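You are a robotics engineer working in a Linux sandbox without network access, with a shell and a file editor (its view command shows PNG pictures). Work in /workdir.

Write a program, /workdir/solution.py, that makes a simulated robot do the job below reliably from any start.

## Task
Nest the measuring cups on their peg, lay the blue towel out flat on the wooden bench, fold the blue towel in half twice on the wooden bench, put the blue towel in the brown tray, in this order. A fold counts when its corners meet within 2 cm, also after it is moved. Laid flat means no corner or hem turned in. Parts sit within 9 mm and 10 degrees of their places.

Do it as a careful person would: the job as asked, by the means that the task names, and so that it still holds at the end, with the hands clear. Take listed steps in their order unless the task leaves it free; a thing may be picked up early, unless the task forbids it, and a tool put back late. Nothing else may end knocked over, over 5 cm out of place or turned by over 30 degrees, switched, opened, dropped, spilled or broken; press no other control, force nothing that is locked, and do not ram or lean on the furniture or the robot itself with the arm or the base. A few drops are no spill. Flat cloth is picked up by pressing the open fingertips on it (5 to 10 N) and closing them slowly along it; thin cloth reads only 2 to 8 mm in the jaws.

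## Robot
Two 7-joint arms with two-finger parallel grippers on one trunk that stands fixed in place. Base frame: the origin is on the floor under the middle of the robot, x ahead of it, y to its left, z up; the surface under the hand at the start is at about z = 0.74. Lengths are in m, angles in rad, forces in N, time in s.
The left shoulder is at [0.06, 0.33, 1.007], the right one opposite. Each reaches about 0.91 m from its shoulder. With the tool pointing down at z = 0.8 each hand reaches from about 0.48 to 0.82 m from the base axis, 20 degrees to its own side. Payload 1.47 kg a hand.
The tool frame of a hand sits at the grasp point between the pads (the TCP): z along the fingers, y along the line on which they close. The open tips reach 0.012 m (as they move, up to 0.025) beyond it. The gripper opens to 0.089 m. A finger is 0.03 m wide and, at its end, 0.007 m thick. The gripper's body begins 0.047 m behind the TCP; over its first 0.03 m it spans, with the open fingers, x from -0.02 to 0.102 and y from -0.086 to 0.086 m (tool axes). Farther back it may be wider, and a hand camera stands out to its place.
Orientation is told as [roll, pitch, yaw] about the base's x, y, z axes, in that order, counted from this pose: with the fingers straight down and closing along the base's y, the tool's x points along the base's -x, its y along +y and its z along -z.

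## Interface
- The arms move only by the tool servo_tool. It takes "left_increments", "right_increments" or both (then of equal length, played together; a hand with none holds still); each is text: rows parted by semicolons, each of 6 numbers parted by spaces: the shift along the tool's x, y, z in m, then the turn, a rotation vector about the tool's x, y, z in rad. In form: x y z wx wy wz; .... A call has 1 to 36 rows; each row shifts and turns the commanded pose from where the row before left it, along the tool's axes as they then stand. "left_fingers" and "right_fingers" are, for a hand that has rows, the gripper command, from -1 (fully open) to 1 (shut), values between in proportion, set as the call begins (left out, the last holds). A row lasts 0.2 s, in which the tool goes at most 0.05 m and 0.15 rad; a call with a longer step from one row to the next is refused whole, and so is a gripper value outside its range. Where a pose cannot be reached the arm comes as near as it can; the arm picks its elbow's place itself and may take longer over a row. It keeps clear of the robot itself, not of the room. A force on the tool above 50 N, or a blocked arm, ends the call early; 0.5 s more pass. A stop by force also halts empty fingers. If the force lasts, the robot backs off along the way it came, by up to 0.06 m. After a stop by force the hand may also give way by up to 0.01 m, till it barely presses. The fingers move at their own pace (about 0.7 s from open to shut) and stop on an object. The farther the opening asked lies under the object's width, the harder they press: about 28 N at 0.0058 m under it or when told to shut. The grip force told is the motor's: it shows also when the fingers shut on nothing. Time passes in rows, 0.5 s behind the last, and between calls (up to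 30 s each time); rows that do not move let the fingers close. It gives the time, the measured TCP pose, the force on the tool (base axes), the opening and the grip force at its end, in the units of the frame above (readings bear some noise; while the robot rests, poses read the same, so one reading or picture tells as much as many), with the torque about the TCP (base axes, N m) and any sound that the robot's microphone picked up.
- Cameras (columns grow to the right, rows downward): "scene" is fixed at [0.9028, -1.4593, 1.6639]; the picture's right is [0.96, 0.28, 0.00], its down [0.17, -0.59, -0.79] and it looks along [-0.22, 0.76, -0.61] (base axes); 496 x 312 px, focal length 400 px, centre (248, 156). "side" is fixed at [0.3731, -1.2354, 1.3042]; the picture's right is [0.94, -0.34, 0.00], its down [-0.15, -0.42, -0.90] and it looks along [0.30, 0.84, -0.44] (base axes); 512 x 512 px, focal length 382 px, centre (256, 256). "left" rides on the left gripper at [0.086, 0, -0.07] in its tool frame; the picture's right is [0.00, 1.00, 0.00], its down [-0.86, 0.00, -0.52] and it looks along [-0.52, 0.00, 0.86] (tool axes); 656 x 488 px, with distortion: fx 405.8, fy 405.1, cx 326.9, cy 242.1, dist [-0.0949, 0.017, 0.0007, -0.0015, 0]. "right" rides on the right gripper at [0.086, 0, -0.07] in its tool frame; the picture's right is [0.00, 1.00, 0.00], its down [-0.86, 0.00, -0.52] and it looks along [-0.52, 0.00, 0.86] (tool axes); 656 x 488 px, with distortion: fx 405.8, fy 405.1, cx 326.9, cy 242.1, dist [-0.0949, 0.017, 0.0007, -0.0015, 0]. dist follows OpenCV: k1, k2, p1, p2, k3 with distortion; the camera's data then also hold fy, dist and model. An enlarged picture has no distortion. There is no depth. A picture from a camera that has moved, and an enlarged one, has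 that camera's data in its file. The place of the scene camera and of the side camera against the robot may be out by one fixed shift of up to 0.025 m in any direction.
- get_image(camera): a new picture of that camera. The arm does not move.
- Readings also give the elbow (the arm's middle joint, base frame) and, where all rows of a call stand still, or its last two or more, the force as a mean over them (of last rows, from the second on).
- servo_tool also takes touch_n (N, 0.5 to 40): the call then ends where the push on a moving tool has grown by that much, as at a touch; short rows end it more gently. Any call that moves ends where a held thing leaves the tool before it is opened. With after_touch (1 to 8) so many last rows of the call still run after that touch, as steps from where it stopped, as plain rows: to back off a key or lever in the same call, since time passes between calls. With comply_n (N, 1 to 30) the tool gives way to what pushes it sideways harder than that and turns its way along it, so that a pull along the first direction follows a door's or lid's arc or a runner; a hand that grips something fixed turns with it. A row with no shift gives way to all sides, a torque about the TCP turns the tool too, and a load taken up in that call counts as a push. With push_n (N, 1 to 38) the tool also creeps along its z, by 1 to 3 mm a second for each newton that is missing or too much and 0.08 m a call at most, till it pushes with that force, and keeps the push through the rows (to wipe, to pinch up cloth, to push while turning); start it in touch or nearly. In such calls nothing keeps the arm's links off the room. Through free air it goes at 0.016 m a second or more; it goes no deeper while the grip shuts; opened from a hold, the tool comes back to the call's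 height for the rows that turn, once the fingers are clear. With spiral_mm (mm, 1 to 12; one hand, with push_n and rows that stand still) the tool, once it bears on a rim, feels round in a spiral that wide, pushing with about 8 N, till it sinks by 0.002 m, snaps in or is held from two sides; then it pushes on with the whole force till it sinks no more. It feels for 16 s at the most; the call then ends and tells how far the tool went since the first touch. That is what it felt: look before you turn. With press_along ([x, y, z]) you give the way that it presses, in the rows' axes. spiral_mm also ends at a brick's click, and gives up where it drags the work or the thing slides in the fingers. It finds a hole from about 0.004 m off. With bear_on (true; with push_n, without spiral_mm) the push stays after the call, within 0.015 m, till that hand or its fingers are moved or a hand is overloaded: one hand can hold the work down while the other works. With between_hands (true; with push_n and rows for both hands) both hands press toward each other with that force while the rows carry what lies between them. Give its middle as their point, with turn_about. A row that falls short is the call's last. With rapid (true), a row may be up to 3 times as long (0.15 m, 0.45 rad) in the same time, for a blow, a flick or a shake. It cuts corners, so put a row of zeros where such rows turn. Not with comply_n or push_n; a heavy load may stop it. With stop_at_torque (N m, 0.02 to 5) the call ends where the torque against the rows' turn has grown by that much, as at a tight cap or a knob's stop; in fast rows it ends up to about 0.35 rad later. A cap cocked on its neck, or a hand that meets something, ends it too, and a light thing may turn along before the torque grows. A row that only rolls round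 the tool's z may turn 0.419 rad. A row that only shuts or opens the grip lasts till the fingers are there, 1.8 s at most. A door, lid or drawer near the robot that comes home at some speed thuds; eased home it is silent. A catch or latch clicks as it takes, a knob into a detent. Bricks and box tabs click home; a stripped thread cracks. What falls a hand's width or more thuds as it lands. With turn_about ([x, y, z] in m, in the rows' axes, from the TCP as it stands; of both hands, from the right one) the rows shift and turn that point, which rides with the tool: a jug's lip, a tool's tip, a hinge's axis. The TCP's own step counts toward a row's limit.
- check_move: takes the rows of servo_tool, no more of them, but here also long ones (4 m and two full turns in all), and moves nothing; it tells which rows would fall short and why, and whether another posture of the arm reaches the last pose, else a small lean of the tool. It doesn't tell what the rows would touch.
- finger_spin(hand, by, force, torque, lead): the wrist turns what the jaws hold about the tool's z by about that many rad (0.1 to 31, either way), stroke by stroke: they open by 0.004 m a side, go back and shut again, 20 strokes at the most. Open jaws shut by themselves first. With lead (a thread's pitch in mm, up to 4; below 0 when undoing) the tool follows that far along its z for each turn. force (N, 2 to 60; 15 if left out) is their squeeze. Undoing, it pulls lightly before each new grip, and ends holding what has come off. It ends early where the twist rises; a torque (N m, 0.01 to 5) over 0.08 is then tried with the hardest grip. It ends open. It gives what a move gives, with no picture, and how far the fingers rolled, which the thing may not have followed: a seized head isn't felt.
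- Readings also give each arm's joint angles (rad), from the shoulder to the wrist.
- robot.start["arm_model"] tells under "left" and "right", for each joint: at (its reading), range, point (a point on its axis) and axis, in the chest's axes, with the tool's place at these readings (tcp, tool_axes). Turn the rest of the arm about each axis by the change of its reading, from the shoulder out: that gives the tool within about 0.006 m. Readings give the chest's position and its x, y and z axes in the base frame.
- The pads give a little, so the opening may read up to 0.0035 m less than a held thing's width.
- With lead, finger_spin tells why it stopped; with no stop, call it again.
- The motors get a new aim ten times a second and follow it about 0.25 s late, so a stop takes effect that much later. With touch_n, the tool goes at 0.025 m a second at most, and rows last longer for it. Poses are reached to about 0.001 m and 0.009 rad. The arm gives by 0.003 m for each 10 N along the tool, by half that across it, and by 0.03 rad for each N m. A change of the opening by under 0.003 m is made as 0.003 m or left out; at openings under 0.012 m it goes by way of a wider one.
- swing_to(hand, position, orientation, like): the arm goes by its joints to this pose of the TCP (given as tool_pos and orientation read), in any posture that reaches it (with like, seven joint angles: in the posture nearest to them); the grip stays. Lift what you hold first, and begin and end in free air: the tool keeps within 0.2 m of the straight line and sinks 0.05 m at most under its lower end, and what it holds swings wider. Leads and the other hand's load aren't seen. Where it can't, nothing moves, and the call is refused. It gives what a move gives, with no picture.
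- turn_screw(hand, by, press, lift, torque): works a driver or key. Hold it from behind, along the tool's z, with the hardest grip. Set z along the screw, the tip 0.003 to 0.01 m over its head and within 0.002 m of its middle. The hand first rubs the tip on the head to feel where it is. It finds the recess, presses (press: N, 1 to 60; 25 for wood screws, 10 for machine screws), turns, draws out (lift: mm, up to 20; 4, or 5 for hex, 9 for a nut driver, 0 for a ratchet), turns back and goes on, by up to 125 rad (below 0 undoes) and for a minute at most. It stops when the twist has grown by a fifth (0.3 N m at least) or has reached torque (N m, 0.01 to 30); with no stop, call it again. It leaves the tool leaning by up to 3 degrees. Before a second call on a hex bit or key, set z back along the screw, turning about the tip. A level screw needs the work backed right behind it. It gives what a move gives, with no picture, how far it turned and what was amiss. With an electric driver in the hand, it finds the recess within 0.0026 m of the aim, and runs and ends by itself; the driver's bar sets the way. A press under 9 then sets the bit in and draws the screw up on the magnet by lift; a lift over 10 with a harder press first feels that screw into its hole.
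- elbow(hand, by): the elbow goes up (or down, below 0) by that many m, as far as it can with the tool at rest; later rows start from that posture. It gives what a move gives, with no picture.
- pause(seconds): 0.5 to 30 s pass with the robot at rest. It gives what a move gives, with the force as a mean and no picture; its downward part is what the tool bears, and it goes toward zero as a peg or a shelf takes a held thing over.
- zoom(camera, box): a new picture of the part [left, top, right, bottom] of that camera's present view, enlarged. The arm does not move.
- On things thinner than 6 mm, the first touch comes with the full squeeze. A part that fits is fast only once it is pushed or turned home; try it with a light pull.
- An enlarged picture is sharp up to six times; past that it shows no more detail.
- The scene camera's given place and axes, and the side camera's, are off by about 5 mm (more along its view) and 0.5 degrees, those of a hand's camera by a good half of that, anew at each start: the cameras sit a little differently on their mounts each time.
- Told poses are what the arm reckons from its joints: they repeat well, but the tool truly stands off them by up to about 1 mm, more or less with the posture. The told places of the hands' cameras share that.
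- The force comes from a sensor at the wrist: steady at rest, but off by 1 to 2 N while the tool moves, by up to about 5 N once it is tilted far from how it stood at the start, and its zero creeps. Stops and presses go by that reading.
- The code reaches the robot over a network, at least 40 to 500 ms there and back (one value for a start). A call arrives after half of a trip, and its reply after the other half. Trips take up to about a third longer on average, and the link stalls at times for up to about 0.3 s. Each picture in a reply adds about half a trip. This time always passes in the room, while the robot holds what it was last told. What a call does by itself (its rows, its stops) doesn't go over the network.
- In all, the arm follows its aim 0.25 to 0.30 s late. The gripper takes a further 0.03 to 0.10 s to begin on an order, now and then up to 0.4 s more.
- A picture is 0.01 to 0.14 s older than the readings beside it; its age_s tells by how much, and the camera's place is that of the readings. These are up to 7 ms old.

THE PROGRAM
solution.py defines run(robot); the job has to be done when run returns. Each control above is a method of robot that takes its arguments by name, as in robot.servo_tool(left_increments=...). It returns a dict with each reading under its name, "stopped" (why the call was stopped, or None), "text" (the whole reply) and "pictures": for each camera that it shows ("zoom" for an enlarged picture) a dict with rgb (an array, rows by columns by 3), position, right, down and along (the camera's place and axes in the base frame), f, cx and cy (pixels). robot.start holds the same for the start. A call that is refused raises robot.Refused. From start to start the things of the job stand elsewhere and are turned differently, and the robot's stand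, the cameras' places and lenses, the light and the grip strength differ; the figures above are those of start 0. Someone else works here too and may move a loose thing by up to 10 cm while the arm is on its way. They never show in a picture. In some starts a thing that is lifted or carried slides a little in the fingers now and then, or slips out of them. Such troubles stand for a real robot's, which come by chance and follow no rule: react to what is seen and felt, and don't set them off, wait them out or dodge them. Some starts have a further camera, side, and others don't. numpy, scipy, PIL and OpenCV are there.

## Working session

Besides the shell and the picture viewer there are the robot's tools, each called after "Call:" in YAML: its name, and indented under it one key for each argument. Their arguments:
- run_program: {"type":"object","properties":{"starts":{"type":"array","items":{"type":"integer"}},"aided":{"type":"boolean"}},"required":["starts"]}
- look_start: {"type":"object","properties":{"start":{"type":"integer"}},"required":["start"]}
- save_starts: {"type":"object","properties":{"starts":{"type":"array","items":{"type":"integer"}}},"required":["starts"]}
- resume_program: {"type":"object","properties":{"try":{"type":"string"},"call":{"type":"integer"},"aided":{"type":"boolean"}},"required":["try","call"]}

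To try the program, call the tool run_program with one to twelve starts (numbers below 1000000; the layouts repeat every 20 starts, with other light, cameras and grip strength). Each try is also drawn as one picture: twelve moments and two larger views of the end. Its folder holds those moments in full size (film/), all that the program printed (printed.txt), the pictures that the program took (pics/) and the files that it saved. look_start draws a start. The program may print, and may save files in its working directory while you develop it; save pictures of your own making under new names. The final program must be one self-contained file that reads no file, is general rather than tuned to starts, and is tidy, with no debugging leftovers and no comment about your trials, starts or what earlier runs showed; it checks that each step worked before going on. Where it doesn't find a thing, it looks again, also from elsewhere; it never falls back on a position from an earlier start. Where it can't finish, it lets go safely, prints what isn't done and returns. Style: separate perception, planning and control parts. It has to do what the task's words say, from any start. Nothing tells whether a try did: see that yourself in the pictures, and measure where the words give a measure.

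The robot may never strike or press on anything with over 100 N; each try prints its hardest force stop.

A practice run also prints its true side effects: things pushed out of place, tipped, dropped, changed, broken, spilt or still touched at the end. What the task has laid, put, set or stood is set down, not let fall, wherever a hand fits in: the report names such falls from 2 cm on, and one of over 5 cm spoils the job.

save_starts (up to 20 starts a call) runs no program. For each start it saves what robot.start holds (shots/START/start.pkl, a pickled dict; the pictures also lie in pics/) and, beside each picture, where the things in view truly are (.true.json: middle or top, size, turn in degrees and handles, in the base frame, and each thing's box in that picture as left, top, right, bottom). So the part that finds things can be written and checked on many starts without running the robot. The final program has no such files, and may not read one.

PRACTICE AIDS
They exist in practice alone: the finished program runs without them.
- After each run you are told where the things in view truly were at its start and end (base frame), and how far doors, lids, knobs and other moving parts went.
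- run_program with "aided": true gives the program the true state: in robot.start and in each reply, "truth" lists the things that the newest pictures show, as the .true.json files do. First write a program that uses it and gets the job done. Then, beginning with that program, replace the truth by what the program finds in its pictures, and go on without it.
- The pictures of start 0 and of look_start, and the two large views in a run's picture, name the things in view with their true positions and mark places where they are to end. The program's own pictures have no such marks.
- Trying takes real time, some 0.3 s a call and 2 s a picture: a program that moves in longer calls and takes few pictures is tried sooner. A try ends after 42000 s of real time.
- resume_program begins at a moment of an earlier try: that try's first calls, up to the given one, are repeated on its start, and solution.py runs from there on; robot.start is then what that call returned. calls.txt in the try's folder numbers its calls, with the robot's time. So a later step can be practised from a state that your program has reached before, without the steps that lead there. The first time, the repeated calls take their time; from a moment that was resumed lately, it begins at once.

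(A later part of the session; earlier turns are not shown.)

```bash
cd /workdir; cat src/40* src/50* src/90* dev/run_t5.py dev/towel_dbg.py
```

```text
# ----------------------------------------------------------------------------
# Planning: reach
# ----------------------------------------------------------------------------
class Kinematics:
    """Forward and inverse kinematics of one arm, from the model that the robot tells."""

    def __init__(self, start, hand):
        model = start["arm_model"][hand]
        chest = np.array(start["chest position"])
        self.side = SIDE[hand]
        self.zero = np.array(model["at"])
        self.limits = np.array(model["range"])
        self.points = np.array(model["point"]) + chest
        self.axes = np.array([unit(a) for a in model["axis"]])
        self.tool = Pose(np.array(model["tcp"]) + chest, np.array(model["tool_axes"]).T)
        self.shoulder = self.points[0]

    def forward(self, joints):
        """The tool's pose, and each joint's place and axis."""
        rot, shift, points, axes = np.eye(3), np.zeros(3), [], []
        for point, axis, angle in zip(self.points, self.axes, joints - self.zero):
            points.append(rot @ point + shift)
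            axes.append(rot @ axis)
            step = turn(axis * angle)
            shift = shift + rot @ (point - step @ point)
            rot = rot @ step
        return Pose(shift, rot) * self.tool, np.array(points), np.array(axes)

    def balls(self, joints):
        """The middles of a chain of balls that stands for the arm, from the shoulder to the flange."""
        tool, points, _ = self.forward(joints)
        chain = [points[0], points[2], points[3], points[4], points[6] - 0.09 * tool.axes[:, 2], points[6]]
        return np.concatenate([np.linspace(a, b, int(np.linalg.norm(b - a) / 0.05) + 2)[1:]
                               for a, b in zip(chain[:-1], chain[1:])])

    def solve(self, pose, seed):
        joints = np.array(seed, float)
        for _ in range(30):
            tool, points, joint_axes = self.forward(joints)
            error = pose.offset_from(tool) * [1, 1, 1, 0.3, 0.3, 0.3]
            if np.linalg.norm(error) < 5e-4:
                return joints
            jacobian = np.r_[np.cross(joint_axes, tool.place - points).T, 0.3 * joint_axes.T]
            step = jacobian.T @ np.linalg.solve(jacobian @ jacobian.T + 1e-4 * np.eye(6), error)
            joints = joints + step * min(1.0, 0.4 / np.abs(step).max())
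            joints[:6] = np.clip(joints[:6], self.limits[:6, 0] + 0.05, self.limits[:6, 1] - 0.05)
        return None

    def azimuth(self, place):
        return heading(place[:2] - self.shoulder[:2])

    def posture(self, pose):
        """Joint angles with the elbow up and the last joint unwound, or None out of reach."""
        seed = np.array([-self.side * self.azimuth(pose.apply([0, 0, -0.25])), 0.2, 0.0, 1.8, 0.0, 1.2, 0.0])
        seed[6] = -self.side * heading(self.forward(seed)[0].axes.T @ pose.axes[:, 0])
        joints = self.solve(pose, seed)
        if joints is not None:
            joints[6] = wrap(joints[6])
        return joints

    def strain(self, pose, wrist=True):
        """How awkward a pose is for the elbow and the wrist: under 1 is well in reach, infinite is out of it."""
        joints = self.posture(pose)
        if joints is None:
            return np.inf
        return max(wrist * abs(joints[6]) / 2.75, (1.5 - joints[3]) / 0.85, (joints[3] - 1.5) / 1.54)

    def is_twisted(self, joints):
        """Whether the arm has wound itself far from its natural posture."""
        return abs(joints[2]) > 1.2 and abs(joints[1]) > 0.25 or abs(joints[0]) > 2.2

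    def route(self, joints, start, goal):
        """Poses along the straight way to a goal, turning the way that keeps the wrist off its stop."""
        def along(share):
            return Pose(start.place + share * (goal.place - start.place),
                        turn(share * swing) @ start.axes @ turn([0, 0, share * roll]))

        cross = np.cross(start.axes[:, 2], goal.axes[:, 2])
        swing = unit(cross) * np.arctan2(np.linalg.norm(cross), start.axes[:, 2] @ goal.axes[:, 2])
        roll = heading((turn(swing) @ start.axes).T @ goal.axes[:, 0])
        wrist = joints[6]
        for natural in filter(lambda found: found is not None, (self.posture(along(share)) for share in np.linspace(0, 1, 5))):
            wrist += wrap(natural[6] - wrist)
        roll -= self.side * (wrap(wrist) - wrist)
        return [along(share) for share in np.linspace(0, 1, 7)[1:]]


def viewpoint(axes, target, distance):
    """The pose with these axes from which the hand's camera sees a target clear above the fingers."""
    return Pose(target - distance * axes @ CAMERA.axes @ unit([0, -0.17, 1]) - axes @ CAMERA.place, axes)


def plan_view(model, target, distance, around=0.0, lean=0.0):
    """A viewpoint with the camera turned so far around from the far side, leaning outward as reach demands."""
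    azimuth = model.azimuth(target)
    for tried in np.arange(lean, 1.25, 0.1):
        pose = viewpoint(tool_axes(azimuth + np.pi + around, tried * direction(azimuth)), target, distance)
        if model.strain(pose) < 0.95:
            return pose
    return viewpoint(tool_axes(azimuth + np.pi, 0.4 * direction(azimuth)), target, distance)


def rest_pose(hand):
    return Pose([0.36, 0.40 * SIDE[hand], 1.08], tool_axes(np.pi))


def clearance(models, poses):
    """The gap between the two arms with their hands at these poses."""
    def balls(hand):
        joints = models[hand].posture(poses[hand])
        arm = models[hand].balls(joints) if joints is not None else np.zeros((0, 3))
        return np.r_[np.c_[arm, np.full(len(arm), 0.05)], np.c_[poses[hand].apply(HAND_BALLS[:, :3]), HAND_BALLS[:, 3]]]

    left, right = balls("left")[:, None], balls("right")[None]
    return (np.linalg.norm((left - right)[..., :3], axis=-1) - left[..., 3] - right[..., 3]).min()


def plan_turns(models, joints, now, goals):
    """Steps that take the hands to their goals clear of each other: together, in turn, or by way of their rest."""
    def least_gap(steps):
        poses, gaps = dict(now), [0.04]
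        for step in steps:
            for stage in zip(*(models[hand].route(joints[hand], poses[hand], goal) for hand, goal in step.items())):
                poses.update(zip(step, stage))
                gaps.append(clearance(models, poses))
        return min(gaps)

    in_turn = [{hand: goal} for hand, goal in goals.items()]
    best = (-np.inf, None)
    for steps in ([goals], in_turn, in_turn[::-1], [{hand: rest_pose(hand) for hand in goals}, goals]):
        gap = least_gap(steps)
        if gap > best[0] + 0.005:
            best = gap, steps
        if gap > 0.03:
            break
    return best[1]


# ----------------------------------------------------------------------------
# Control: arms and cameras
# ----------------------------------------------------------------------------
class Arms:
    """Moves the hands along paths given in the base frame.

    Rows count from the commanded pose, which is not told; aim is its estimate from the rows sent and the poses read.
    """

    ROW_SHIFT, ROW_TURN, ROWS = 0.048, 0.145, 36

    def __init__(self, robot):
        self.robot = robot
        self.state = robot.start
        self.model = {hand: Kinematics(robot.start, hand) for hand in HANDS}
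        self.aim = {hand: self.pose(hand) for hand in HANDS}

    def pose(self, hand):
        axes = Rotation.from_euler("xyz", self.state[hand + "_orientation"]).as_matrix() @ FINGERS_DOWN
        return Pose(self.state[hand + "_tool_pos"], axes)

    def place(self, hand):
        return np.array(self.state[hand + "_tool_pos"])

    def joints(self, hand):
        return np.array(self.state[hand + "_joint angles"])

    def force(self, hand):
        return np.array(self.state[hand + "_contact_force"])

    def opening(self, hand):
        return self.state[hand + "_opening"]

    def is_at(self, hand, pose):
        return self.pose(hand).distance_to(pose) < 0.006 and self.pose(hand).angle_to(pose) < 0.035

    def _servo(self, rows, openings, options):
        arguments = dict(options)
        for hand, hand_rows in rows.items():
            arguments[hand + "_increments"] = "; ".join(" ".join(f"{v:.6f}" for v in row) for row in hand_rows)
            if hand in openings:
                arguments[hand + "_fingers"] = float(np.clip(1 - 2 * openings[hand] / FULL_OPENING, -1, 1))
        self.state = self.robot.servo_tool(**arguments)
        for hand, hand_rows in rows.items():
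            for row in hand_rows:
                self.aim[hand] = self.aim[hand] * Pose(row[:3], turn(row[3:]))
            diverted = self.state["stopped"] or "push_n" in options or hand + " hand out of reach" in self.state["text"]
            on_course = not diverted and self.is_at(hand, self.aim[hand])
            self.aim[hand] = self.aim[hand].toward(self.pose(hand), 0.6 if on_course else 1.0)
        return not self.state["stopped"]

    def follow(self, paths, speed=0.24, openings=None, **options):
        """Runs the hands together through their lists of poses; False if the robot stopped early."""
        poses = {hand: self.aim[hand] for hand in paths}
        rows = {hand: [] for hand in paths}
        row_shift, row_turn = min(0.2 * speed, self.ROW_SHIFT), min(0.03 + speed, self.ROW_TURN)
        for goals in zip(*paths.values()):
            legs = {hand: (goal.place - poses[hand].place, turn_vector(poses[hand].axes.T @ goal.axes))
                    for hand, goal in zip(paths, goals)}
            count = max(max(np.linalg.norm(shift) / row_shift, np.linalg.norm(twist) / row_turn)
                        for shift, twist in legs.values())
            count = max(1, int(np.ceil(count - 1e-6)))
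            for (hand, (shift, twist)), goal in zip(legs.items(), goals):
                for k in range(count):
                    axes = poses[hand].axes @ turn(twist * k / count)
                    rows[hand].append(np.r_[axes.T @ shift, twist] / count)
                poses[hand] = goal
        total = len(next(iter(rows.values())))
        return all(self._servo({hand: r[first:first + self.ROWS] for hand, r in rows.items()}, openings or {}, options)
                   for first in range(0, total, self.ROWS))

    def move(self, hand, pose, opening=None, **options):
        """A straight move of one hand."""
        return self.follow({hand: [pose]}, openings=None if opening is None else {hand: opening}, **options)

    def shift(self, shifts, **options):
        """Shifts each hand by its vector, keeping its axes."""
        return self.follow({hand: [self.aim[hand].moved(by)] for hand, by in shifts.items()}, **options)

    def grip(self, openings, rows=1, **options):
        """Sets the fingers while the hands stand still."""
        return self._servo({hand: [np.zeros(6)] * rows for hand in openings}, openings, options)

    def pause(self, seconds):
        self.state = self.robot.pause(seconds=seconds)

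    def travel(self, goals, openings=None, speed=0.24):
        """Takes the hands through free air to their poses; True if all arrive."""
        paths = {hand: self.model[hand].route(self.joints(hand), self.aim[hand], goal) for hand, goal in goals.items()}
        self.follow(paths, speed=speed, openings=openings)
        return all(self.is_at(hand, goal) for hand, goal in goals.items())

    def untwist(self, hand):
        """Lifts an empty hand well clear and lets the arm swing back into its natural posture."""
        model = self.model[hand]
        azimuth = SIDE[hand] * max(SIDE[hand] * model.azimuth(self.place(hand)), 0.0)
        pose = Pose(at_height(model.shoulder[:2] + 0.45 * direction(azimuth), 1.05), tool_axes(azimuth + np.pi))
        self.shift({hand: max(0.97 - self.place(hand)[2], 0.0) * UP})
        try:
            self.state = self.robot.swing_to(hand=hand, position=pose.place.tolist(), like=model.posture(pose).tolist(),
                                             orientation=[0.0, 0.0, float(wrap(azimuth + np.pi))])
        except self.robot.Refused:
            return
        self.aim[hand] = self.pose(hand)

    def reach(self, goals, openings=None):
        """Takes empty hands through free air to their poses, untwisting an arm where that is needed."""
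        for again in (False, True):
            for hand, goal in goals.items():
                if not self.is_at(hand, goal) and (again or self.model[hand].is_twisted(self.joints(hand))):
                    self.untwist(hand)
            steps = plan_turns(self.model, {hand: self.joints(hand) for hand in HANDS}, self.aim, goals)
            if all(self.travel(step, openings) for step in steps):
                return True
        return False


class Eyes:
    """Takes pictures with the hands' cameras and keeps what is known about each camera."""

    def __init__(self, arms):
        self.arms, self.mounts, self.wood = arms, {}, {}
        self.tool_in_camera = {hand: told_pose(arms.state["pictures"][hand]).inverse() * arms.pose(hand) for hand in HANDS}

    def shoot(self, hand):
        """A raw picture, with the hand's pose and the parts of the robot that may show in it."""
        picture = self.arms.robot.get_image(camera=hand)["pictures"][hand]
        tool, other = told_pose(picture) * self.tool_in_camera[hand], OTHER[hand]
        hiding = [tool.apply(part) for part in finger_parts(self.arms.opening(hand))]
        hiding += [self.arms.pose(other).apply(part) for part in hand_parts(self.arms.opening(other))]
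        balls = self.arms.model[other].balls(self.arms.joints(other))
        hiding += [ball + ARM_RADIUS * BALL for ball in balls]
        ahead = [part for part in hiding if ((part - picture["position"]) @ picture["along"]).min() > 0.01]
        return picture, tool, ahead

    def calibrate(self, hand, shots):
        """Finds a camera's mount and colour cast from shots with open fingers; gives their views."""
        self.mounts[hand] = Mount([shot[0] for shot in shots], [shot[1] for shot in shots])
        self.wood[hand] = np.median([View(picture, hiding=hiding).wood for picture, _, hiding in shots], 0)
        return [self.view(hand, shot) for shot in shots]

    def view(self, hand, shot):
        view = View(shot[0], self.mounts[hand].pose, self.wood[hand], shot[2])
        view.tool = shot[1]
        return view

    def look(self, hand):
        return self.view(hand, self.shoot(hand))


# ----------------------------------------------------------------------------
# The job
# ----------------------------------------------------------------------------
def survey(arms, eyes):
    """Each hand looks over its half of the bench from three sides, which also calibrates its camera."""
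    shots = {hand: [eyes.shoot(hand)] for hand in HANDS}
    for around, lean in ((-1.6, 0.0), (0.0, 0.37), (1.6, 0.0)):
        arms.travel({hand: plan_view(arms.model[hand], np.array([0.53, 0.32 * SIDE[hand], BENCH_Z + 0.03]), 0.5,
                                     around * SIDE[hand], lean) for hand in HANDS})
        for hand in HANDS:
            shots[hand].append(eyes.shoot(hand))
    return {hand: eyes.calibrate(hand, shots[hand])[1:] for hand in HANDS}
VARIANTS = [('drag', 0.046, 8, 0.03, 0.07), ('drag', 0.046, 14, 0.042, 0.095), ('drag', 0.068, 12, 0.03, 0.095), ('tent', 0.046, 8, 0.08, 0.015)]
def layer_gather(r, quad, tag):
    t = r.thing('towel')
    if t:
        K = np.array(t['own_corners']); d = [np.linalg.norm((K[a] - K[b])[:2]) for a, b in ((0, 3), (1, 2))]
        log('  GATHER', tag, 'white %.0f blue %.0f' % (1000 * (0.336 - d[0]), 1000 * (0.336 - d[1])), 'z', np.round((K[:, 2] - 0.741) * 1000))
def pinch_doubled(self, quad):
    hands, arms = self.hands, self.arms
    kind, opening, push, a, b = STYLE['fold2']; log('ACTION fold2', *STYLE['fold2'])
    ends = quad.middles[[3, 1]].copy(); way = unit(ends[1] - ends[0])
    if kind == 'tent': ends[0] += b * way
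    far, near = self.pair(ends, (-1, 1), opening)
    layer_gather(arms.robot, quad, 'before')
    if kind == 'drag':
        if not hands.set_on([far, near], push): return False
        arms.grip({'left': opening, 'right': 0.0}, rows=4, push_n=push)
        arms.shift({h: at_height(b * way, 0.0) for h in HANDS}, speed=a, openings={h: 0.0 for h in HANDS}, push_n=push)
        if arms.opening('left') > 0.008: arms.grip({h: 0.0 for h in HANDS}, rows=2, push_n=push)
    else:
        if not arms.reach({p.hand: p.pose.moved(0.11 * UP) for p in (far, near)}, {h: opening for h in HANDS}): return False
        arms.follow({'right': [near.pose.moved(0.05 * UP), near.pose.moved(0.008 * UP)]}, speed=0.12)
        arms.grip({'right': opening}, rows=4, push_n=push); arms.grip({'right': 0.0}, rows=4, push_n=push)
        up = at_height(-way * (0.19 - np.sqrt(0.19 ** 2 - a * a)), a)
        arms.shift({'right': up}, speed=0.1); shot(hands, 'tent', ['left'])
        arms.follow({'left': [far.pose.moved(0.05 * UP), far.pose.moved(0.008 * UP)]}, speed=0.12)
        arms.grip({'left': opening}, rows=4, push_n=push); arms.grip({'left': 0.0}, rows=4, push_n=push)
        arms.shift({'right': -up}, speed=0.1); hands.held = {'left': far, 'right': near}
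    arms.shift({h: 0.02 * UP for h in HANDS}, speed=0.1)
    log('  PINCH', {h: arms.opening(h) for h in HANDS}); shot(hands, '%s %s %s' % (kind, opening, push), ['left']); layer_gather(arms.robot, quad, 'after')
    return hands.holds()
Folding.pinch_doubled = pinch_doubled
def run(robot):
    r, arms, eyes, hands = setup(robot, type(robot).__name__ != 'Fake')
    job, t0, n, scene = TowelJob(hands), r.t, start_no(), hands.scene
    STYLE.update(side=(0.02, 0.032)[n % 2]); log('STYLE', STYLE)
    stage, target, cycle, irons = None, scene.bed.middle, n // 2, 0
    while r.t < t0 + (640 if stage is None else 720):
        FOLDED[0] = stage is not None
        towel = job.find(target, 0.58 if stage in (None, 1) else 0.45)
        if not towel: return log('LOST')
        q = Quad(towel)
        if stage: fold_errors(r, ('fold1', 'fold2', 'tray')[stage - 1])
        elif towel.area > 0.88 * 0.1512: corner_errors(r, q); log('RESULT flat', q.is_flat(), q.is_pleated(), 'look', NLOOK[0], 't', r.t - t0)
        if stage is None and (q.is_flat() or q.is_pleated() and irons >= 2):
            if not q.is_flat():
                neat = [0, 3] if job.spreading.pleats == [True] else [1, 2]
                q.middles[[0, 2]] = q.corners[neat] + 0.225 * unit(q.middle - q.corners[neat].mean(0))
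            stage, target, irons = 1, job.folding.first(q), 0; job.spreading.pleats = []
        elif stage == 1 and 0.068 < towel.area < 0.088:
            STYLE['fold2'] = VARIANTS[cycle % 4]; cycle += 1
            stage, target = 2, job.folding.second(q)
        elif stage == 2 and 0.034 < towel.area < 0.046:
            stage, target = 3, job.folding.put_away(q)
        else:
            irons = irons + 1 if job.spreading.pleats and q.is_pleated() else 0
            job.spreading.step(towel); stage, target = None, scene.bed.middle
import glob, json
def truth_of(job, corner):
    t = job.arms.robot.thing('towel')
    if not t: return ''
    K = np.array(t['own_corners'])
    if isinstance(corner, np.ndarray):
        d = np.linalg.norm(K[:, :2] - corner, axis=1); return '(%.2f %.2f) #%d@%.0f' % (*corner, d.argmin(), d.min() * 1000)
    k = np.linalg.norm(K[:, :2] - corner.place, axis=1).argmin()
    return '%s gap%.0f true#%d err %s z%.3f' % (corner.hem, corner.gap * 1000, k, np.round((corner.place - K[k, :2]) * 1000), K[k, 2])
NLOOK = [0]
def record(job, towel):
    r = job.arms.robot; t = r.thing('towel'); NLOOK[0] += 1
    log('LOOK', NLOOK[0], 'call', r.n, 't=%.0f' % r.t, 'held', list(job.held), 'area %.3f' % (towel.area / .1512 if towel.found else 0), 'open', t and t.get('lies_open'),
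        [('%.2f' % c.score, truth_of(job, c)) for c in towel.corners] if towel.found and not FOLDED[0] else '', t and t['own_corners'])
    if towel.found and (towel.area > 0.13 or FOLDED[0]):
        q = Quad(towel); log('  QUAD sides', q.sides, 'gaps', np.round(q.gaps * 1000), 'len', np.round(np.array(q.lengths) * 1000).astype(int), 'wid', np.round(np.array(q.widths) * 1000).astype(int))
    y = job.scene.lane if not towel.found or abs(towel.middle[1] - job.scene.lane) < 0.15 else towel.middle[1]
    im = draw_map(towel, (0.2, y - 0.3), (0.84, y + 0.3), extra=t['own_corners'] if t else (), corners=not FOLDED[0])
    cv2.imwrite('map_%02d.png' % NLOOK[0], im); MAP0[0] = np.array([0.2, y - 0.3])
FOLDED = [0]
def tell_plan(job, towel, plan, took):
    if not plan: return log('ACTION none took %.1f' % took)
    pair = plan[0]
    kind = 'hem' if all(p.hold.depth for p in pair) else 'edge' if any(p.hold.depth for p in pair) else 'blind'
    log('ACTION', kind, '%.2f' % pair[0].cost, 'best %.2f' % hold_pairs(towel)[0][0], [truth_of(job.hands, p.hold.spot) for p in pair], 'faces', [int(p.face()) for p in pair], 'lean', [round(p.lean, 2) for p in pair], 'took %.1f' % took)
    f = 'map_%02d.png' % NLOOK[0]; im = cv2.imread(f)
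    if im is not None:
        for p in pair:
            a, b = ((np.array([p.hold.spot + k * PINCH / 2 * p.hold.inward for k in (1, -1)]) - MAP0[0]) / 0.002)[:, ::-1].round().astype(int)
            cv2.line(im, tuple(a), tuple(b), (0, 0, 255) if p.hand == 'left' else (0, 140, 255), 3)
        cv2.imwrite(f, im)
MAP0 = [0]
SHOTS = []
def shot(hands, tag, which=HANDS):
    for h in which:
        p = hands.arms.robot.get_image(camera=h)['pictures'][h]
        im = p['rgb'][190:420, 97:557, ::-1].copy(); cv2.putText(im, h[0] + ' ' + tag, (3, 14), 0, 0.45, (0, 255, 255), 1)
        SHOTS.append(im); cv2.imwrite('shot_%02d.png' % len(SHOTS), im)
    t = hands.arms.robot.thing('towel'); log('  SHOT', len(SHOTS), tag, t and t['own_corners'], t and t['top_z'])
def corner_errors(r, q):
    t = r.thing('towel')
    if t:
        K = np.array(t['own_corners']); k = np.linalg.norm(K[:, None, :2] - q.corners, axis=2).argmin(1); inward = np.sign(q.middle - q.corners[k])
        log('  CORNERS', np.round(np.c_[(K[:, :2] - q.corners[k]) * inward, K[:, 2] - 0.741] * 1000).astype(int).tolist(), 'near', [int(x) for x in np.flatnonzero(K[:, 0] < q.middle[0])])
def setup(robot, cups=True):
    r = Spy(robot); arms = Arms(r); eyes = Eyes(arms)
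    views = survey(arms, eyes)
    job = CupJob(arms, eyes, views['left'])
    tray = find_tray(views['right'])
    edge = find_bench_edge(views['left'] + views['right'])
    if cups:
        arms.travel({'right': rest_pose('right')}); log('CUPS', job.run())
    scene = Scene(edge, tray, job.board, [c for c in job.cups.values() if c and (cups or job.board.gap(c.pose.place) < 0)])
    log('SCENE edge %.3f lane %.3f' % (edge, scene.lane), scene.bed.middle, scene.bed.angle)
    return r, arms, eyes, ClothHands(arms, eyes, scene)

def fold_errors(r, tag):
    t = r.thing('towel'); K = np.array(t['own_corners']) if t else None
    if t: log('ERR', tag, 'pairs', np.round((K[0] - K[1]) * 1000), np.round((K[3] - K[2]) * 1000), 'max4 %.0f' % (1000 * max(np.linalg.norm(a - b) for a in K for b in K)), 'flat4 %.0f' % (1000 * max(np.linalg.norm((a - b)[:2]) for a in K for b in K)), 'top', t['top_z'], np.round((K - K.mean(0) * [1, 1, 0] - [0, 0, 0.741]) * 1000).astype(int).tolist())
def load_pic(f):
    d = json.load(open(f[:-4] + '.json')); d['rgb'] = cv2.imread(f)[:, :, ::-1].copy(); return d
def resume_setup(robot, run):
    """Rebuilds what the survey of an earlier try found."""
    first = pickle.load(open('/workdir/shots/%d/start.pkl' % start_no(), 'rb'))
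    r = Spy(robot); now = dict(robot.start); r.start = first
    arms = Arms(r); eyes = Eyes(arms); views = {}
    for hand in HANDS:
        pics = [load_pic(f) for f in sorted(glob.glob('/workdir/runs/%s_start%d/pics/*_%s.png' % (run, start_no(), hand)))[1:5]]
        tools = [told_pose(p) * eyes.tool_in_camera[hand] for p in pics]
        views[hand] = eyes.calibrate(hand, [(p, t, [t.apply(part) for part in finger_parts(FULL_OPENING)]) for p, t in zip(pics, tools)])[1:]
    job = CupJob(arms, eyes, views['left'])
    scene = Scene(find_bench_edge(views['left'] + views['right']), find_tray(views['right']), job.board, [job.cups['teal']])
    arms.state = now; arms.aim = {hand: arms.pose(hand) for hand in HANDS}
    return r, arms, eyes, ClothHands(arms, eyes, scene)
def run_no():
    import re
    m = re.search(r'(\d+)_', os.path.basename(os.getcwd())); return int(m.group(1)) if m else 0
```

```bash
cd /workdir; tail -12 src/37*; sed -n 1,22p src/44*; cat src/35*; cat dev/dbg.py; ls runs | sed 's/_start.*//' | uniq -c | tail -12; cat shots/1/pics/000_scene.true.json | head -c 3000
```

```text
        return sorted((pair for pair in pairs if max(corner.gap for corner in pair) < 0.026),
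                      key=lambda pair: sum(corner.gap for corner in pair))


def hem_pairs(corners):
    """The pairs of corners that may be the two ends of one hem."""
    for first, second in combinations(corners, 2):
        apart = second.place - first.place
        facing = min(first.along @ unit(apart), -second.along @ unit(apart)) > 0.8 and np.linalg.norm(apart) > 0.24
        clear = min(first.score, second.score) > 0.92 and max(first.gap, second.gap) < 0.008
        if first.hem == second.hem and np.linalg.norm(apart) < TOWEL_WIDTH + 0.015 and (facing or clear):
            yield first, second


# ----------------------------------------------------------------------------
# Planning: the towel
# ----------------------------------------------------------------------------
STYLE = dict(side=0.02)  # DBG
PINCH = 0.046  # the jaws gather so much cloth
FLAP = 0.022  # and so much is left beyond them at an edge
HANG = 0.52  # the height from which the towel hangs clear of the bench
BRUSH = 0.09  # so far the hanging ends are brushed over the bench before a fold is laid
SHUT_TIPS = np.array([0.0, 0.0, tip_reach(0.0)])


class Scene:
    """What stands around the towel, and the free lane between the tray and the cups."""

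    def __init__(self, edge, tray, board, cups):
        self.edge, self.tray, self.board, self.cups = edge, tray, board, cups
        self.parts = [part for cup in cups for part in cup.parts()]
        beside = np.concatenate([board.border()] + [(part[:, None] + circle(0.015, 0.0, count=4)).reshape(-1, 3)[::3, :2]
                                                    for part in self.parts])
        self.obstacles = np.r_[tray.border(), beside]


# ----------------------------------------------------------------------------
# Perception: the bench from above
# ----------------------------------------------------------------------------
BOARD_SIZE, TRAY_SIZE, TRAY_HEIGHT, TRAY_FLOOR = (0.36, 0.23), (0.29, 0.225), 0.035, 0.006


class Grid:
    """A level map of the bench: rows run along x and columns along y."""

    def __init__(self, step, low=(0.1, -0.8), high=(1.1, 0.75)):
        self.step, self.low = step, np.array(low)
        self.xy = np.dstack(np.meshgrid(*(np.arange(a, b, step) for a, b in zip(low, high)), indexing="ij"))

    def cells(self, xy):
        """Plane points as (column, row)."""
        return ((np.asarray(xy)[..., :2] - self.low) / self.step)[..., ::-1]

    def points(self, cells):
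        return np.asarray(cells, float)[..., ::-1] * self.step + self.low

    def likeness(self, views, z, *colours):
        """For each group of colours, the mean likeness of the cells at this height; then how many views show them."""
        points = np.dstack([self.xy, np.full(self.xy.shape[:2], z)])
        sums, count = np.zeros((len(colours),) + points.shape[:2], np.float32), np.zeros(points.shape[:2], np.float32)
        for view in views:
            pixels = view.project(points)
            shown = view.shows(pixels) & ((points - view.pose.place) @ view.pose.axes[:, 2] > 0.05)
            sums += [sample(view.likeness(*names), pixels) * shown for names in colours]
            count += shown
        return (*(sums / np.maximum(count, 1)), count)


class Rectangle:
    """A rectangle in the plane: its middle, the heading of its first side, and the lengths of both."""

    def __init__(self, middle, angle, size):
        self.middle, self.angle, self.size = np.array(middle[:2], float), float(angle), np.array(size, float)
        self.axes = np.array([direction(angle), normal(direction(angle))])

    def local(self, points):
        return (np.asarray(points)[..., :2] - self.middle) @ self.axes.T

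    def at(self, local):
        return self.middle + np.asarray(local) @ self.axes

    def corners(self):
        return self.at(np.array([[1, 1], [-1, 1], [-1, -1], [1, -1]]) * self.size / 2)

    def border(self):
        return np.linspace(self.corners(), np.roll(self.corners(), 1, 0), 12, endpoint=False).reshape(-1, 2)

    def gap(self, points):
        """How far each point lies outside; below zero inside."""
        beyond = np.abs(self.local(points)) - self.size / 2
        return np.linalg.norm(np.maximum(beyond, 0), axis=-1) + np.minimum(beyond.max(-1), 0)


def best_rectangle(grid, worth, size, angles):
    """The rectangle of this size that holds the most worth, and its mean worth."""
    best, side = (None, -np.inf), int(np.hypot(*worth.shape))
    for angle in angles:
        frame = Rectangle(grid.xy.mean((0, 1)), angle, size)
        to_cells = np.c_[frame.axes.T[::-1], grid.cells(frame.at(np.full(2, -side / 2 * grid.step)))]
        turned = cv2.warpAffine(worth.astype(np.float32), to_cells, (side, side), flags=cv2.INTER_LINEAR | cv2.WARP_INVERSE_MAP)
        _, mean, _, cell = cv2.minMaxLoc(cv2.blur(turned, tuple(int(length / grid.step / 2) * 2 + 1 for length in size)))
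        if mean > best[1]:
            best = Rectangle(frame.at((np.array(cell) - side / 2) * grid.step), angle, size), mean
    return best


def find_rectangle(views, colours, z, size):
    """A flat thing of known colours and size on the bench, or None."""
    grid = Grid(0.005)
    own, wood, count = grid.likeness(views, z, colours, ("wood",))
    bare = cv2.morphologyEx((wood > 0.7).astype(np.uint8), cv2.MORPH_OPEN, np.ones((7, 7), np.uint8))
    bench = cv2.fillConvexPoly(bare.copy(), cv2.convexHull(cv2.findNonZero(bare)), 1) if bare.any() else bare
    worth = np.where(bench, own - 0.3 - 0.7 * wood, -0.5) * (count > 0)
    coarse, mean = best_rectangle(grid, worth, size, np.arange(-np.pi / 2, np.pi / 2, 0.1))
    if mean < 0.08:
        return None
    grid = Grid(0.002, coarse.middle - 0.24, coarse.middle + 0.24)
    own, count = grid.likeness(views, z, colours)
    near = np.abs(coarse.gap(grid.xy)) < 0.03
    return best_rectangle(grid, (own - 0.5) * (count > 0) * near + 0.5 * (coarse.gap(grid.xy) <= -0.03), size,
                          coarse.angle + np.arange(-0.08, 0.09, 0.01))[0]


def find_board(views):
    return find_rectangle(views, ("grey", "white"), BENCH_Z + BOARD_THICK, BOARD_SIZE)


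def find_tray(views):
    return find_rectangle(views, ("brown",), BENCH_Z + TRAY_HEIGHT, TRAY_SIZE)


def find_bench_edge(views):
    """How far ahead of the robot the bench begins."""
    grid = Grid(0.003, (0.12, -0.6), (0.42, 0.4))
    wood, count = grid.likeness(views, BENCH_Z, ("wood",))
    share = (wood > 0.6).sum(1) / np.maximum((count > 0).sum(1), 1)
    step = [share[row:row + 6].min() - share[row - 6:row].mean() for row in range(6, len(share) - 6)]
    return float(grid.xy[6 + np.argmax(step), 0, 0])

# ---- development only ----
import time, os, pickle, builtins
np.set_printoptions(precision=3, suppress=True, linewidth=250)
_log = open('log.txt', 'a')
def log(*a): builtins.print(*a, file=_log, flush=True)
def start_no():
    import re
    m = re.search(r'start(\d+)', os.getcwd()); return int(m.group(1)) if m else 0
class Spy:
    def __init__(s, robot):
        s._r = robot; s.start = robot.start; s.Refused = robot.Refused; s.n = 0; s.truth = robot.start.get('truth'); s.t = 0
    def __getattr__(s, name):
        f = getattr(s._r, name)
        def call(**kw):
            t = time.time(); s.n += 1
            try: r = f(**kw)
            except s.Refused as e:
                log('#%d %s REFUSED %s' % (s.n, name, str(e)[:200])); raise
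            if r.get('truth'): s.truth = r['truth']
            if 'time' in r:
                s.t = r['time']
                hs = [h for h in HANDS if h + '_increments' in kw or kw.get('hand') == h] or HANDS
                opts = {k: v for k, v in kw.items() if 'incr' not in k and k not in ('position', 'orientation', 'like', 'hand')}
                rows = [kw[k].count(';') + 1 for k in kw if 'incr' in k]
                log('#%d t=%.1f w=%.0f %s%s %s' % (s.n, r['time'], time.time() - t, name[:5], rows[:1], ' '.join('%s=%s' % (k[:8], round(v, 2) if isinstance(v, float) else v) for k, v in opts.items())),
                    ' | '.join('%s %s %s F%s op%.4f/%.0f q%s' % (h[0], np.array(r[h + '_tool_pos']), np.round(r[h + '_orientation'], 2), np.array(r[h + '_contact_force']), r[h + '_opening'], r[h + '_gripper_force'], np.round(r[h + '_joint angles'], 1)) for h in hs),
                    (r['stopped'] or '')[:110], r.get('sound', ''))
            else: log('#%d %s %s' % (s.n, name, kw.get('camera', '')))
            return r
        return call
    def thing(s, key):
        for t in s.truth or []:
            if key in t['name']: return t
    def towel(s, cam='scene'):
        s.get_image(camera=cam); t = s.thing('towel')
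        if t: log('   TOWEL open', t.get('lies_open'), 'top', t.get('top_z'), t.get('own_corners'), {k: v for k, v in t.items() if k not in ('name', 'centre', 'corners', 'top_z', 'own_corners', 'lies_open', 'box')})
        return t
def report(r, cup):
    t = r.thing(cup.name + ' measuring') if r.truth else None
    out = 'share %.2f at %s tilt %.1f yaw %.1f' % (cup.share, cup.pose.place * 1000, np.degrees(cup.tilt), np.degrees(heading(cup.pose.axes[:, 0])))
    if t:
        mid = cup.pose.apply([(HANDLE_END - CUP_RADIUS[cup.name]) / 2, 0, (-CUP_HEIGHT + PEG_HEIGHT * (cup.name == 'teal')) / 2])
        out += ' | err %s yaw %.1f truetilt %s' % (np.round((mid - t['centre']) * 1000, 1), np.degrees(wrap(heading(cup.pose.axes[:, 0]) - np.radians(t['yaw'] - 90))), t.get('tilt'))
    return out
      1 023
      1 024
      1 025
      1 026
      1 027
      1 028
      1 029
      4 030
     12 031
     12 032
      1 033
     12 034
{"time_s": 0.0, "things": [{"name": "teal measuring cup", "centre": [0.376, 0.245, 0.784], "size": [0.104, 0.155, 0.064], "yaw": -93.0, "tilt": 0, "foot_top_z": [0.752, 0.816], "box": [250, 76, 274, 95]}, {"name": "yellow measuring cup", "centre": [0.342, 0.414, 0.774], "size": [0.09, 0.148, 0.04], "yaw": -36.0, "tilt": 13, "foot_top_z": [0.735, 0.813], "box": [259, 65, 280, 76]}, {"name": "pink measuring cup", "centre": [0.528, 0.246, 0.772], "size": [0.076, 0.141, 0.04], "yaw": -163.0, "tilt": 0, "foot_top_z": [0.752, 0.792], "box": [276, 84, 290, 103]}, {"name": "orange measuring cup", "centre": [0.742, 0.291, 0.76], "size": [0.063, 0.135, 0.04], "yaw": 142.0, "tilt": 0, "foot_top_z": [0.74, 0.78], "box": [309, 96, 331, 110]}, {"name": "white measuring cup", "centre": [0.556, 0.413, 0.772], "size": [0.052, 0.129, 0.04], "yaw": -145.0, "tilt":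 0, "foot_top_z": [0.752, 0.792], "box": [295, 72, 305, 89]}, {"name": "blue towel", "centre": [0.448, -0.02, 0.759], "corners": [[0.332, -0.106, 0.742], [0.494, -0.147, 0.745], [0.537, 0.069, 0.752], [0.395, 0.096, 0.751]], "top_z": 0.805, "own_corners": [[0.518, -0.128, 0.741], [0.47, 0.037, 0.741], [0.515, 0.026, 0.761], [0.332, -0.106, 0.742]], "lies_open": 0.29, "box": [225, 102, 271, 136]}, {"name": "wooden bench", "top": [0.665, -0.06, 0.74], "size": [1.18, 0.78], "yaw": -90.0}, {"name": "linen tray", "top": [0.459, -0.418, 0.746], "size": [0.213, 0.278], "yaw": -103.0}, {"name": "cup board", "centre": [0.476, 0.299, 0.746], "size": [0.23, 0.36, 0.012], "yaw": -93.0, "tilt": 0, "foot_top_z": [0.74, 0.752], "box": [245, 72, 313, 111]}]}
```

View /workdir/start0/pics/000_scene.png

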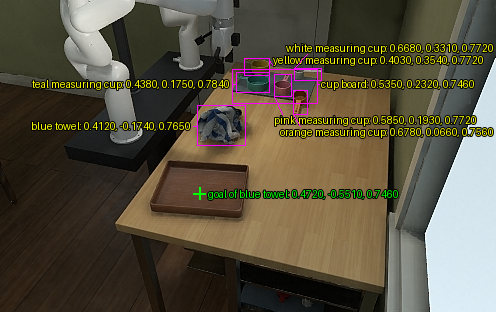

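```bash
cd /workdir; ls -lt dev | head -50; ls -ld --time-style=full-iso runs/*_start* | awk '{print $9, $6, $7}' | sed 's/_start[0-9]*//' | sort -u -k1,1 | tail -36; which gcc g++ cc clang; nproc
```

```text
total 240
-rw-r--r-- 1 agent agent 3824 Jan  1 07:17 run_t5.py
-rw-r--r-- 1 agent agent 5428 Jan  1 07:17 towel_dbg.py
-rw-r--r-- 1 agent agent 4129 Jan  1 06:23 run_e6.py
-rw-r--r-- 1 agent agent  496 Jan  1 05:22 dups.py
-rw-r--r-- 1 agent agent 2659 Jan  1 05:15 run_t4.py
-rw-r--r-- 1 agent agent 2384 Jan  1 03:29 fake.py
-rw-r--r-- 1 agent agent 2577 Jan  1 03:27 run_t3.py
-rw-r--r-- 1 agent agent 1612 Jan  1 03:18 test_rect.py
-rw-r--r-- 1 agent agent  765 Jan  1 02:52 towelviz.py
-rw-r--r-- 1 agent agent 1393 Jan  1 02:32 run_e5.py
-rw-r--r-- 1 agent agent  974 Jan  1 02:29 queue.json
-rw-r--r-- 1 agent agent 7192 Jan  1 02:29 proto_fold.py
-rw-r--r-- 1 agent agent  206 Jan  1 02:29 stack.py
-rw-r--r-- 1 agent agent 2470 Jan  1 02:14 run_e4.py
-rw-r--r-- 1 agent agent  412 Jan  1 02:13 wsheet.py
-rw-r--r-- 1 agent agent  731 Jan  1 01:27 fsheet.py
-rw-r--r-- 1 agent agent  395 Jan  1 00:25 run_e3.py
-rw-r--r-- 1 agent agent 3250 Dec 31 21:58 run_e2.py
-rw-r--r-- 1 agent agent 2332 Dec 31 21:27 run_e1.py
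-rw-r--r-- 1 agent agent  777 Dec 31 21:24 callpic.py
-rw-r--r-- 1 agent agent 1493 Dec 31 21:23 zoommap.py
-rw-r--r-- 1 agent agent  575 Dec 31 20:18 t9.py
-rw-r--r-- 1 agent agent  891 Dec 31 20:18 run_t2.py
-rw-r--r-- 1 agent agent  725 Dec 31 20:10 t8.py
-rw-r--r-- 1 agent agent 1623 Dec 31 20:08 t7.py
-rw-r--r-- 1 agent agent  638 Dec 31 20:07 t6.py
-rw-r--r-- 1 agent agent 1119 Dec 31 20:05 t5.py
-rw-r--r-- 1 agent agent  693 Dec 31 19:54 t4.py
-rw-r--r-- 1 agent agent  319 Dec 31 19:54 run_t1.py
-rw-r--r-- 1 agent agent  317 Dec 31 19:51 t3.py
-rw-r--r-- 1 agent agent  628 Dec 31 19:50 t2.py
-rw-r--r-- 1 agent agent  652 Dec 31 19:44 t1.py
-rw-r--r-- 1 agent agent  587 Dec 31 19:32 run_cups.py
-rw-r--r-- 1 agent agent 1763 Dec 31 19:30 exp6.py
-rw-r--r-- 1 agent agent 2797 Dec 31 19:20 dbg.py
-rw-r--r-- 1 agent agent 1064 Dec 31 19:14 test_grasp.py
-rw-r--r-- 1 agent agent 1126 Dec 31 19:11 test_cups.py
-rw-r--r-- 1 agent agent 1691 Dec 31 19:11 cupdata.py
-rw-r--r-- 1 agent agent  771 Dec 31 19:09 test_mount2.py
-rw-r--r-- 1 agent agent 1775 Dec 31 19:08 test_mount.py
-rw-r--r-- 1 agent agent 2844 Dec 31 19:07 fit_dims.py
-rw-r--r-- 1 agent agent 1471 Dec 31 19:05 colours2.py
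-rw-r--r-- 1 agent agent 2008 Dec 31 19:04 colours.py
-rw-r--r-- 1 agent agent  544 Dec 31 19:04 offline.py
-rw-r--r-- 1 agent agent 1438 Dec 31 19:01 exp5.py
-rw-r--r-- 1 agent agent 3119 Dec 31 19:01 fit_fingers.py
-rw-r--r-- 1 agent agent 1788 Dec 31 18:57 exp4.py
-rw-r--r-- 1 agent agent  191 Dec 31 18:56 truth.py
-rw-r--r-- 1 agent agent 1673 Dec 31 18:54 exp3.py
runs/002 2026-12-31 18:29:42.660312286
runs/003 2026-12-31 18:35:26.760326799
runs/004 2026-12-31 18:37:56.688333123
runs/005 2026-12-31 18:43:30.016347182
runs/006 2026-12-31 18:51:00.496366183
runs/007 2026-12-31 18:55:06.780376570
runs/008 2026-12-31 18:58:19.352384693
runs/009 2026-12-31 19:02:46.848395975
runs/010 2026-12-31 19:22:58.764447092
runs/011 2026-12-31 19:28:16.172460480
runs/012 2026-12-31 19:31:37.076468953
runs/013 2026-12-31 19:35:59.716480031
runs/014 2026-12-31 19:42:42.116497004
runs/015 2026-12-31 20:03:23.288549354
runs/016 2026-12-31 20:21:41.692595683
runs/017 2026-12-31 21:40:45.968795789
runs/018 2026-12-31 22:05:42.504858910
runs/019 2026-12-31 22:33:29.288929212
runs/020 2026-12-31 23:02:29.017002591
runs/021 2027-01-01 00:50:03.781274842
runs/022 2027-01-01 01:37:43.053395442
runs/023 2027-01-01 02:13:36.325486263
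runs/024 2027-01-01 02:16:45.185494229
runs/025 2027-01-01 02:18:34.357498834
runs/026 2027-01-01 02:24:02.457512672
runs/027 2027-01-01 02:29:44.761527110
runs/028 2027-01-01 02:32:07.193533118
runs/029 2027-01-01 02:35:39.757542083
runs/030 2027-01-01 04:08:08.957776139
runs/031 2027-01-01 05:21:29.953961766
runs/032 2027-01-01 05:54:34.990045492
runs/033 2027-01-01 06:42:02.670165602
runs/034 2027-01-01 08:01:18.614366200
2which: no gcc in (/usr/local/sbin:/usr/local/bin:/usr/sbin:/usr/bin:/sbin:/bin)
which: no g++ in (/usr/local/sbin:/usr/local/bin:/usr/sbin:/usr/bin:/sbin:/bin)
which: no cc in (/usr/local/sbin:/usr/local/bin:/usr/sbin:/usr/bin:/sbin:/bin)
which: no clang in (/usr/local/sbin:/usr/local/bin:/usr/sbin:/usr/bin:/sbin:/bin)
```

```bash
cd /workdir; grep -n "def land" -A14 src_bak_029/7* src_bak_030/7* src_bak_032/7* | cut -c1-220; for f in dev/run_t3.py dev/run_t4.py; do echo "== $f"; cat $f | cut -c1-220; done
```

```text
src_bak_032/70_toweljob.py:162:    def land(self, neat, body, across):
src_bak_032/70_toweljob.py-163-        """Sweeps the flaps of these pinches out on the bench, so that none is turned in, and undoes the pinches."""
src_bak_032/70_toweljob.py-164-        hands, sweeps = self.hands, {}
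src_bak_032/70_toweljob.py-165-        for pinch in neat:
src_bak_032/70_toweljob.py-166-            hold, inward = pinch.hold, -SIDE[pinch.hand] * across
src_bak_032/70_toweljob.py-167-            sweeps[pinch.hand] = (hold.flap + 0.006) * ((hold.way @ hold.along) * inward + (hold.way @ hold.inward) * body)
src_bak_032/70_toweljob.py-168-        others = [hand for hand in hands.held if hand not in sweeps]
src_bak_032/70_toweljob.py-169-        if others:
src_bak_032/70_toweljob.py-170-            hands.let_go(*others)
src_bak_032/70_toweljob.py-171-        if sweeps:
src_bak_032/70_toweljob.py-172-            hands.arms.shift({hand: at_height(sweep, BENCH_Z + 0.005 - hands.tips(hand)[2]) for hand, sweep in sweeps.items()}, speed=0.06)
src_bak_032/70_toweljob.py-173-            hands.unpinch({hand: -sweep - 0.006 * unit(sweep) for hand, sweep in sweeps.items()})
src_bak_032/70_toweljob.py-174-
src_bak_032/70_toweljob.py-175-
src_bak_032/70_toweljob.py-176-# ----------------------------------------------------------------------------
== dev/run_t3.py
D = np.pi / 4
STYLES = [dict(slant=D, depth=0.04, height=0.03, lead=0.0), dict(slant=0, depth=0.04, height=0.04, lead=0.0), dict(slant=0, depth=0.022, height=0.014, lead=-0.3),
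          dict(slant=D, depth=0.03, height=0.015, lead=0.0), dict(slant=2 * D, depth=0.035, height=0.025, lead=0.0), dict(slant=0, depth=0.04, height=0.025, lead=0.5),
          dict(slant=D, depth=0.045, height=0.008, lead=0.0)]
def order_pairs(job, pairs):
    last = getattr(job, 'last', None)
    return sorted(pairs, key=lambda p: -p[0].place[0] * last[1][0]) if last and all(c.gap < 0.018 for p in pairs for c in p) else pairs
def close_shots(hands, tag):
    for h in HANDS: hands.arms.robot.get_image(camera=h)
def is_flat(q): return q.matches(TOWEL_LENGTH, TOWEL_WIDTH, 0.011, 0.02) and q.gaps.max() < 0.012
def press_drag(hands, q, body):
    ends = q.corners[[0, 3] if body[0] > 0 else [1, 2]]; u = unit(ends[0] - ends[1])
    P = [Pinch(h, e - 0.04 * body - SIDE[h] * 0.035 * u, -SIDE[h] * u, 1, 0.01) for h, e in zip(HANDS, ends)]
    if max(hands.models[p.hand].strain(p.pose.moved(at_height(0.05 * body, 0))) for p in P) > 1: return False
    log('ACTION pressdrag')
    if hands.set_on(P, 5): hands.arms.shift({h: at_height(0.05 * body, 0) for h in HANDS}, speed=0.05, push_n=5)
    hands.lift_clear(HANDS); hands.held = {}
    return True
def run(robot):
    r, arms, eyes, hands = setup(robot, not hasattr(robot, 'put'))
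    spreading, folding, t0, k, bed = Spreading(hands), Folding(hands), r.t, start_no() * 2, hands.scene.bed
    was = None
    while r.t < t0 + 640:
        towel = hands.look(bed.middle); q = Quad(towel); big = towel.area > 0.88 * 0.1512
        if getattr(spreading, 'last', None) is not was:
            was = spreading.last; log('RESULT', STYLE, was, 'flat', is_flat(q), 'look', NLOOK[0])
            if big and not is_flat(q) and k % 2 and r.t < t0 + 500 and press_drag(hands, q, was[1]):
                towel = hands.look(bed.middle); q = Quad(towel); log('RESULT drag flat', is_flat(q), 'look', NLOOK[0])
        if r.t > t0 + 500 and is_flat(q): break
        STYLE.update(STYLES[k % 7] if big and r.t < t0 + 500 else STYLES[0]); k += big
        spreading.step(towel)
    else:
        towel = hands.look(bed.middle); q = Quad(towel)
    FOLDED[0] = 1
    if towel.area > 0.14:
        for tag, step, area in (('fold1', folding.first, 0.09), ('fold2', folding.second, 0.05), ('tray', folding.put_away, 0.05)):
            towel = hands.look(step(q), 0.45); fold_errors(r, tag); q = Quad(towel)
            if not 0.7 * area < towel.area < area: break
== dev/run_t4.py
STYLES = [dict(slant=1, flap=0.025, side_flap=0.025, iron=True), dict(slant=0, flap=0.022, side_flap=0.02, iron=True),
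          dict(slant=0, flap=0.045, side_flap=0.02, iron=True), dict(slant=1, flap=0.012, side_flap=0.012, iron=True)]
FOLD2 = [(0.044, 10), (0.084, 10), (0.064, 10)]
LAST = [None]
def order_pairs(pairs):
    return sorted(pairs, key=lambda p: -p[0].place[0] * LAST[0][0]) if LAST[0] is not None and all(c.gap < 0.018 for p in pairs for c in p) else pairs
def close_shots(hands, tag): pass
def shake(job):
    arms = job.hands.arms
    if STYLE['shake']:
        rows = {h: [np.r_[arms.aim[h].axes.T @ (z * UP), 0, 0, 0] for z in (-0.1, 0.1, -0.1, 0.1, -0.1, 0.1, 0, 0, 0)] for h in HANDS}
        arms._servo(rows, {}, dict(rapid=True)); log('  SHAKEN'); arms.robot.towel()
def is_flat(q): return q.matches(TOWEL_LENGTH, TOWEL_WIDTH, 0.011, 0.02) and q.gaps.max() < 0.012
def corner_errors(r, q):
    t = r.thing('towel')
    if t:
        K = np.array(t['own_corners']); k = np.linalg.norm(K[:, None, :2] - q.corners, axis=2).argmin(1); inward = np.sign(q.middle - q.corners[k])
        log('  CORNERS', np.round(np.c_[(K[:, :2] - q.corners[k]) * inward, K[:, 2] - 0.741] * 1000).astype(int).tolist(), 'near', [int(x) for x in np.flatnonzero(K[:, 0] < q.middle[0])])
def run(robot):
    r, arms, eyes, hands = setup(robot, type(robot).__name__ != 'Fake')
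    spreading, folding, t0, n, bed = Spreading(hands), Folding(hands), r.t, start_no(), hands.scene.bed
    STYLE.update(STYLES[n % 4], shake=n % 3 != 0, fold1=(0.046, 8)); log('STYLE', STYLE)
    opened = 0
    for k in range(99):
        towel = hands.look(bed.middle)
        if not towel.found: return log('LOST')
        q = Quad(towel); big = towel.area > 0.9 * 0.1512; opened += big
        if big: corner_errors(r, q); log('RESULT flat', is_flat(q), 'look', NLOOK[0], 't', r.t - t0)
        if r.t > t0 + 420 or is_flat(q) and opened > 1: break
        if k == 0 and n % 8 >= 4: spreading.trail(towel); hands.let_go()
        else: spreading.step(towel); LAST[0] = getattr(spreading, 'last', None)
    FOLDED[0] = 1; tries = 0
    while r.t < t0 + 600 and towel.found and tries < 8:
        q = Quad(towel); STYLE['fold2'] = FOLD2[(n // 4 + tries) % 3]
        tag, step = (('fold1', folding.first) if towel.area > 0.135 else ('fold2', folding.second) if 0.065 < towel.area < 0.09 else
                     ('tray', folding.put_away) if 0.034 < towel.area < 0.048 and hands.scene.tray.gap(towel.middle) > 0 else (None, None))
        if not tag: break
        tries += tag != 'fold1'
        towel = hands.look(step(q), 0.58 if tag == 'fold1' else 0.45); fold_errors(r, tag)
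```

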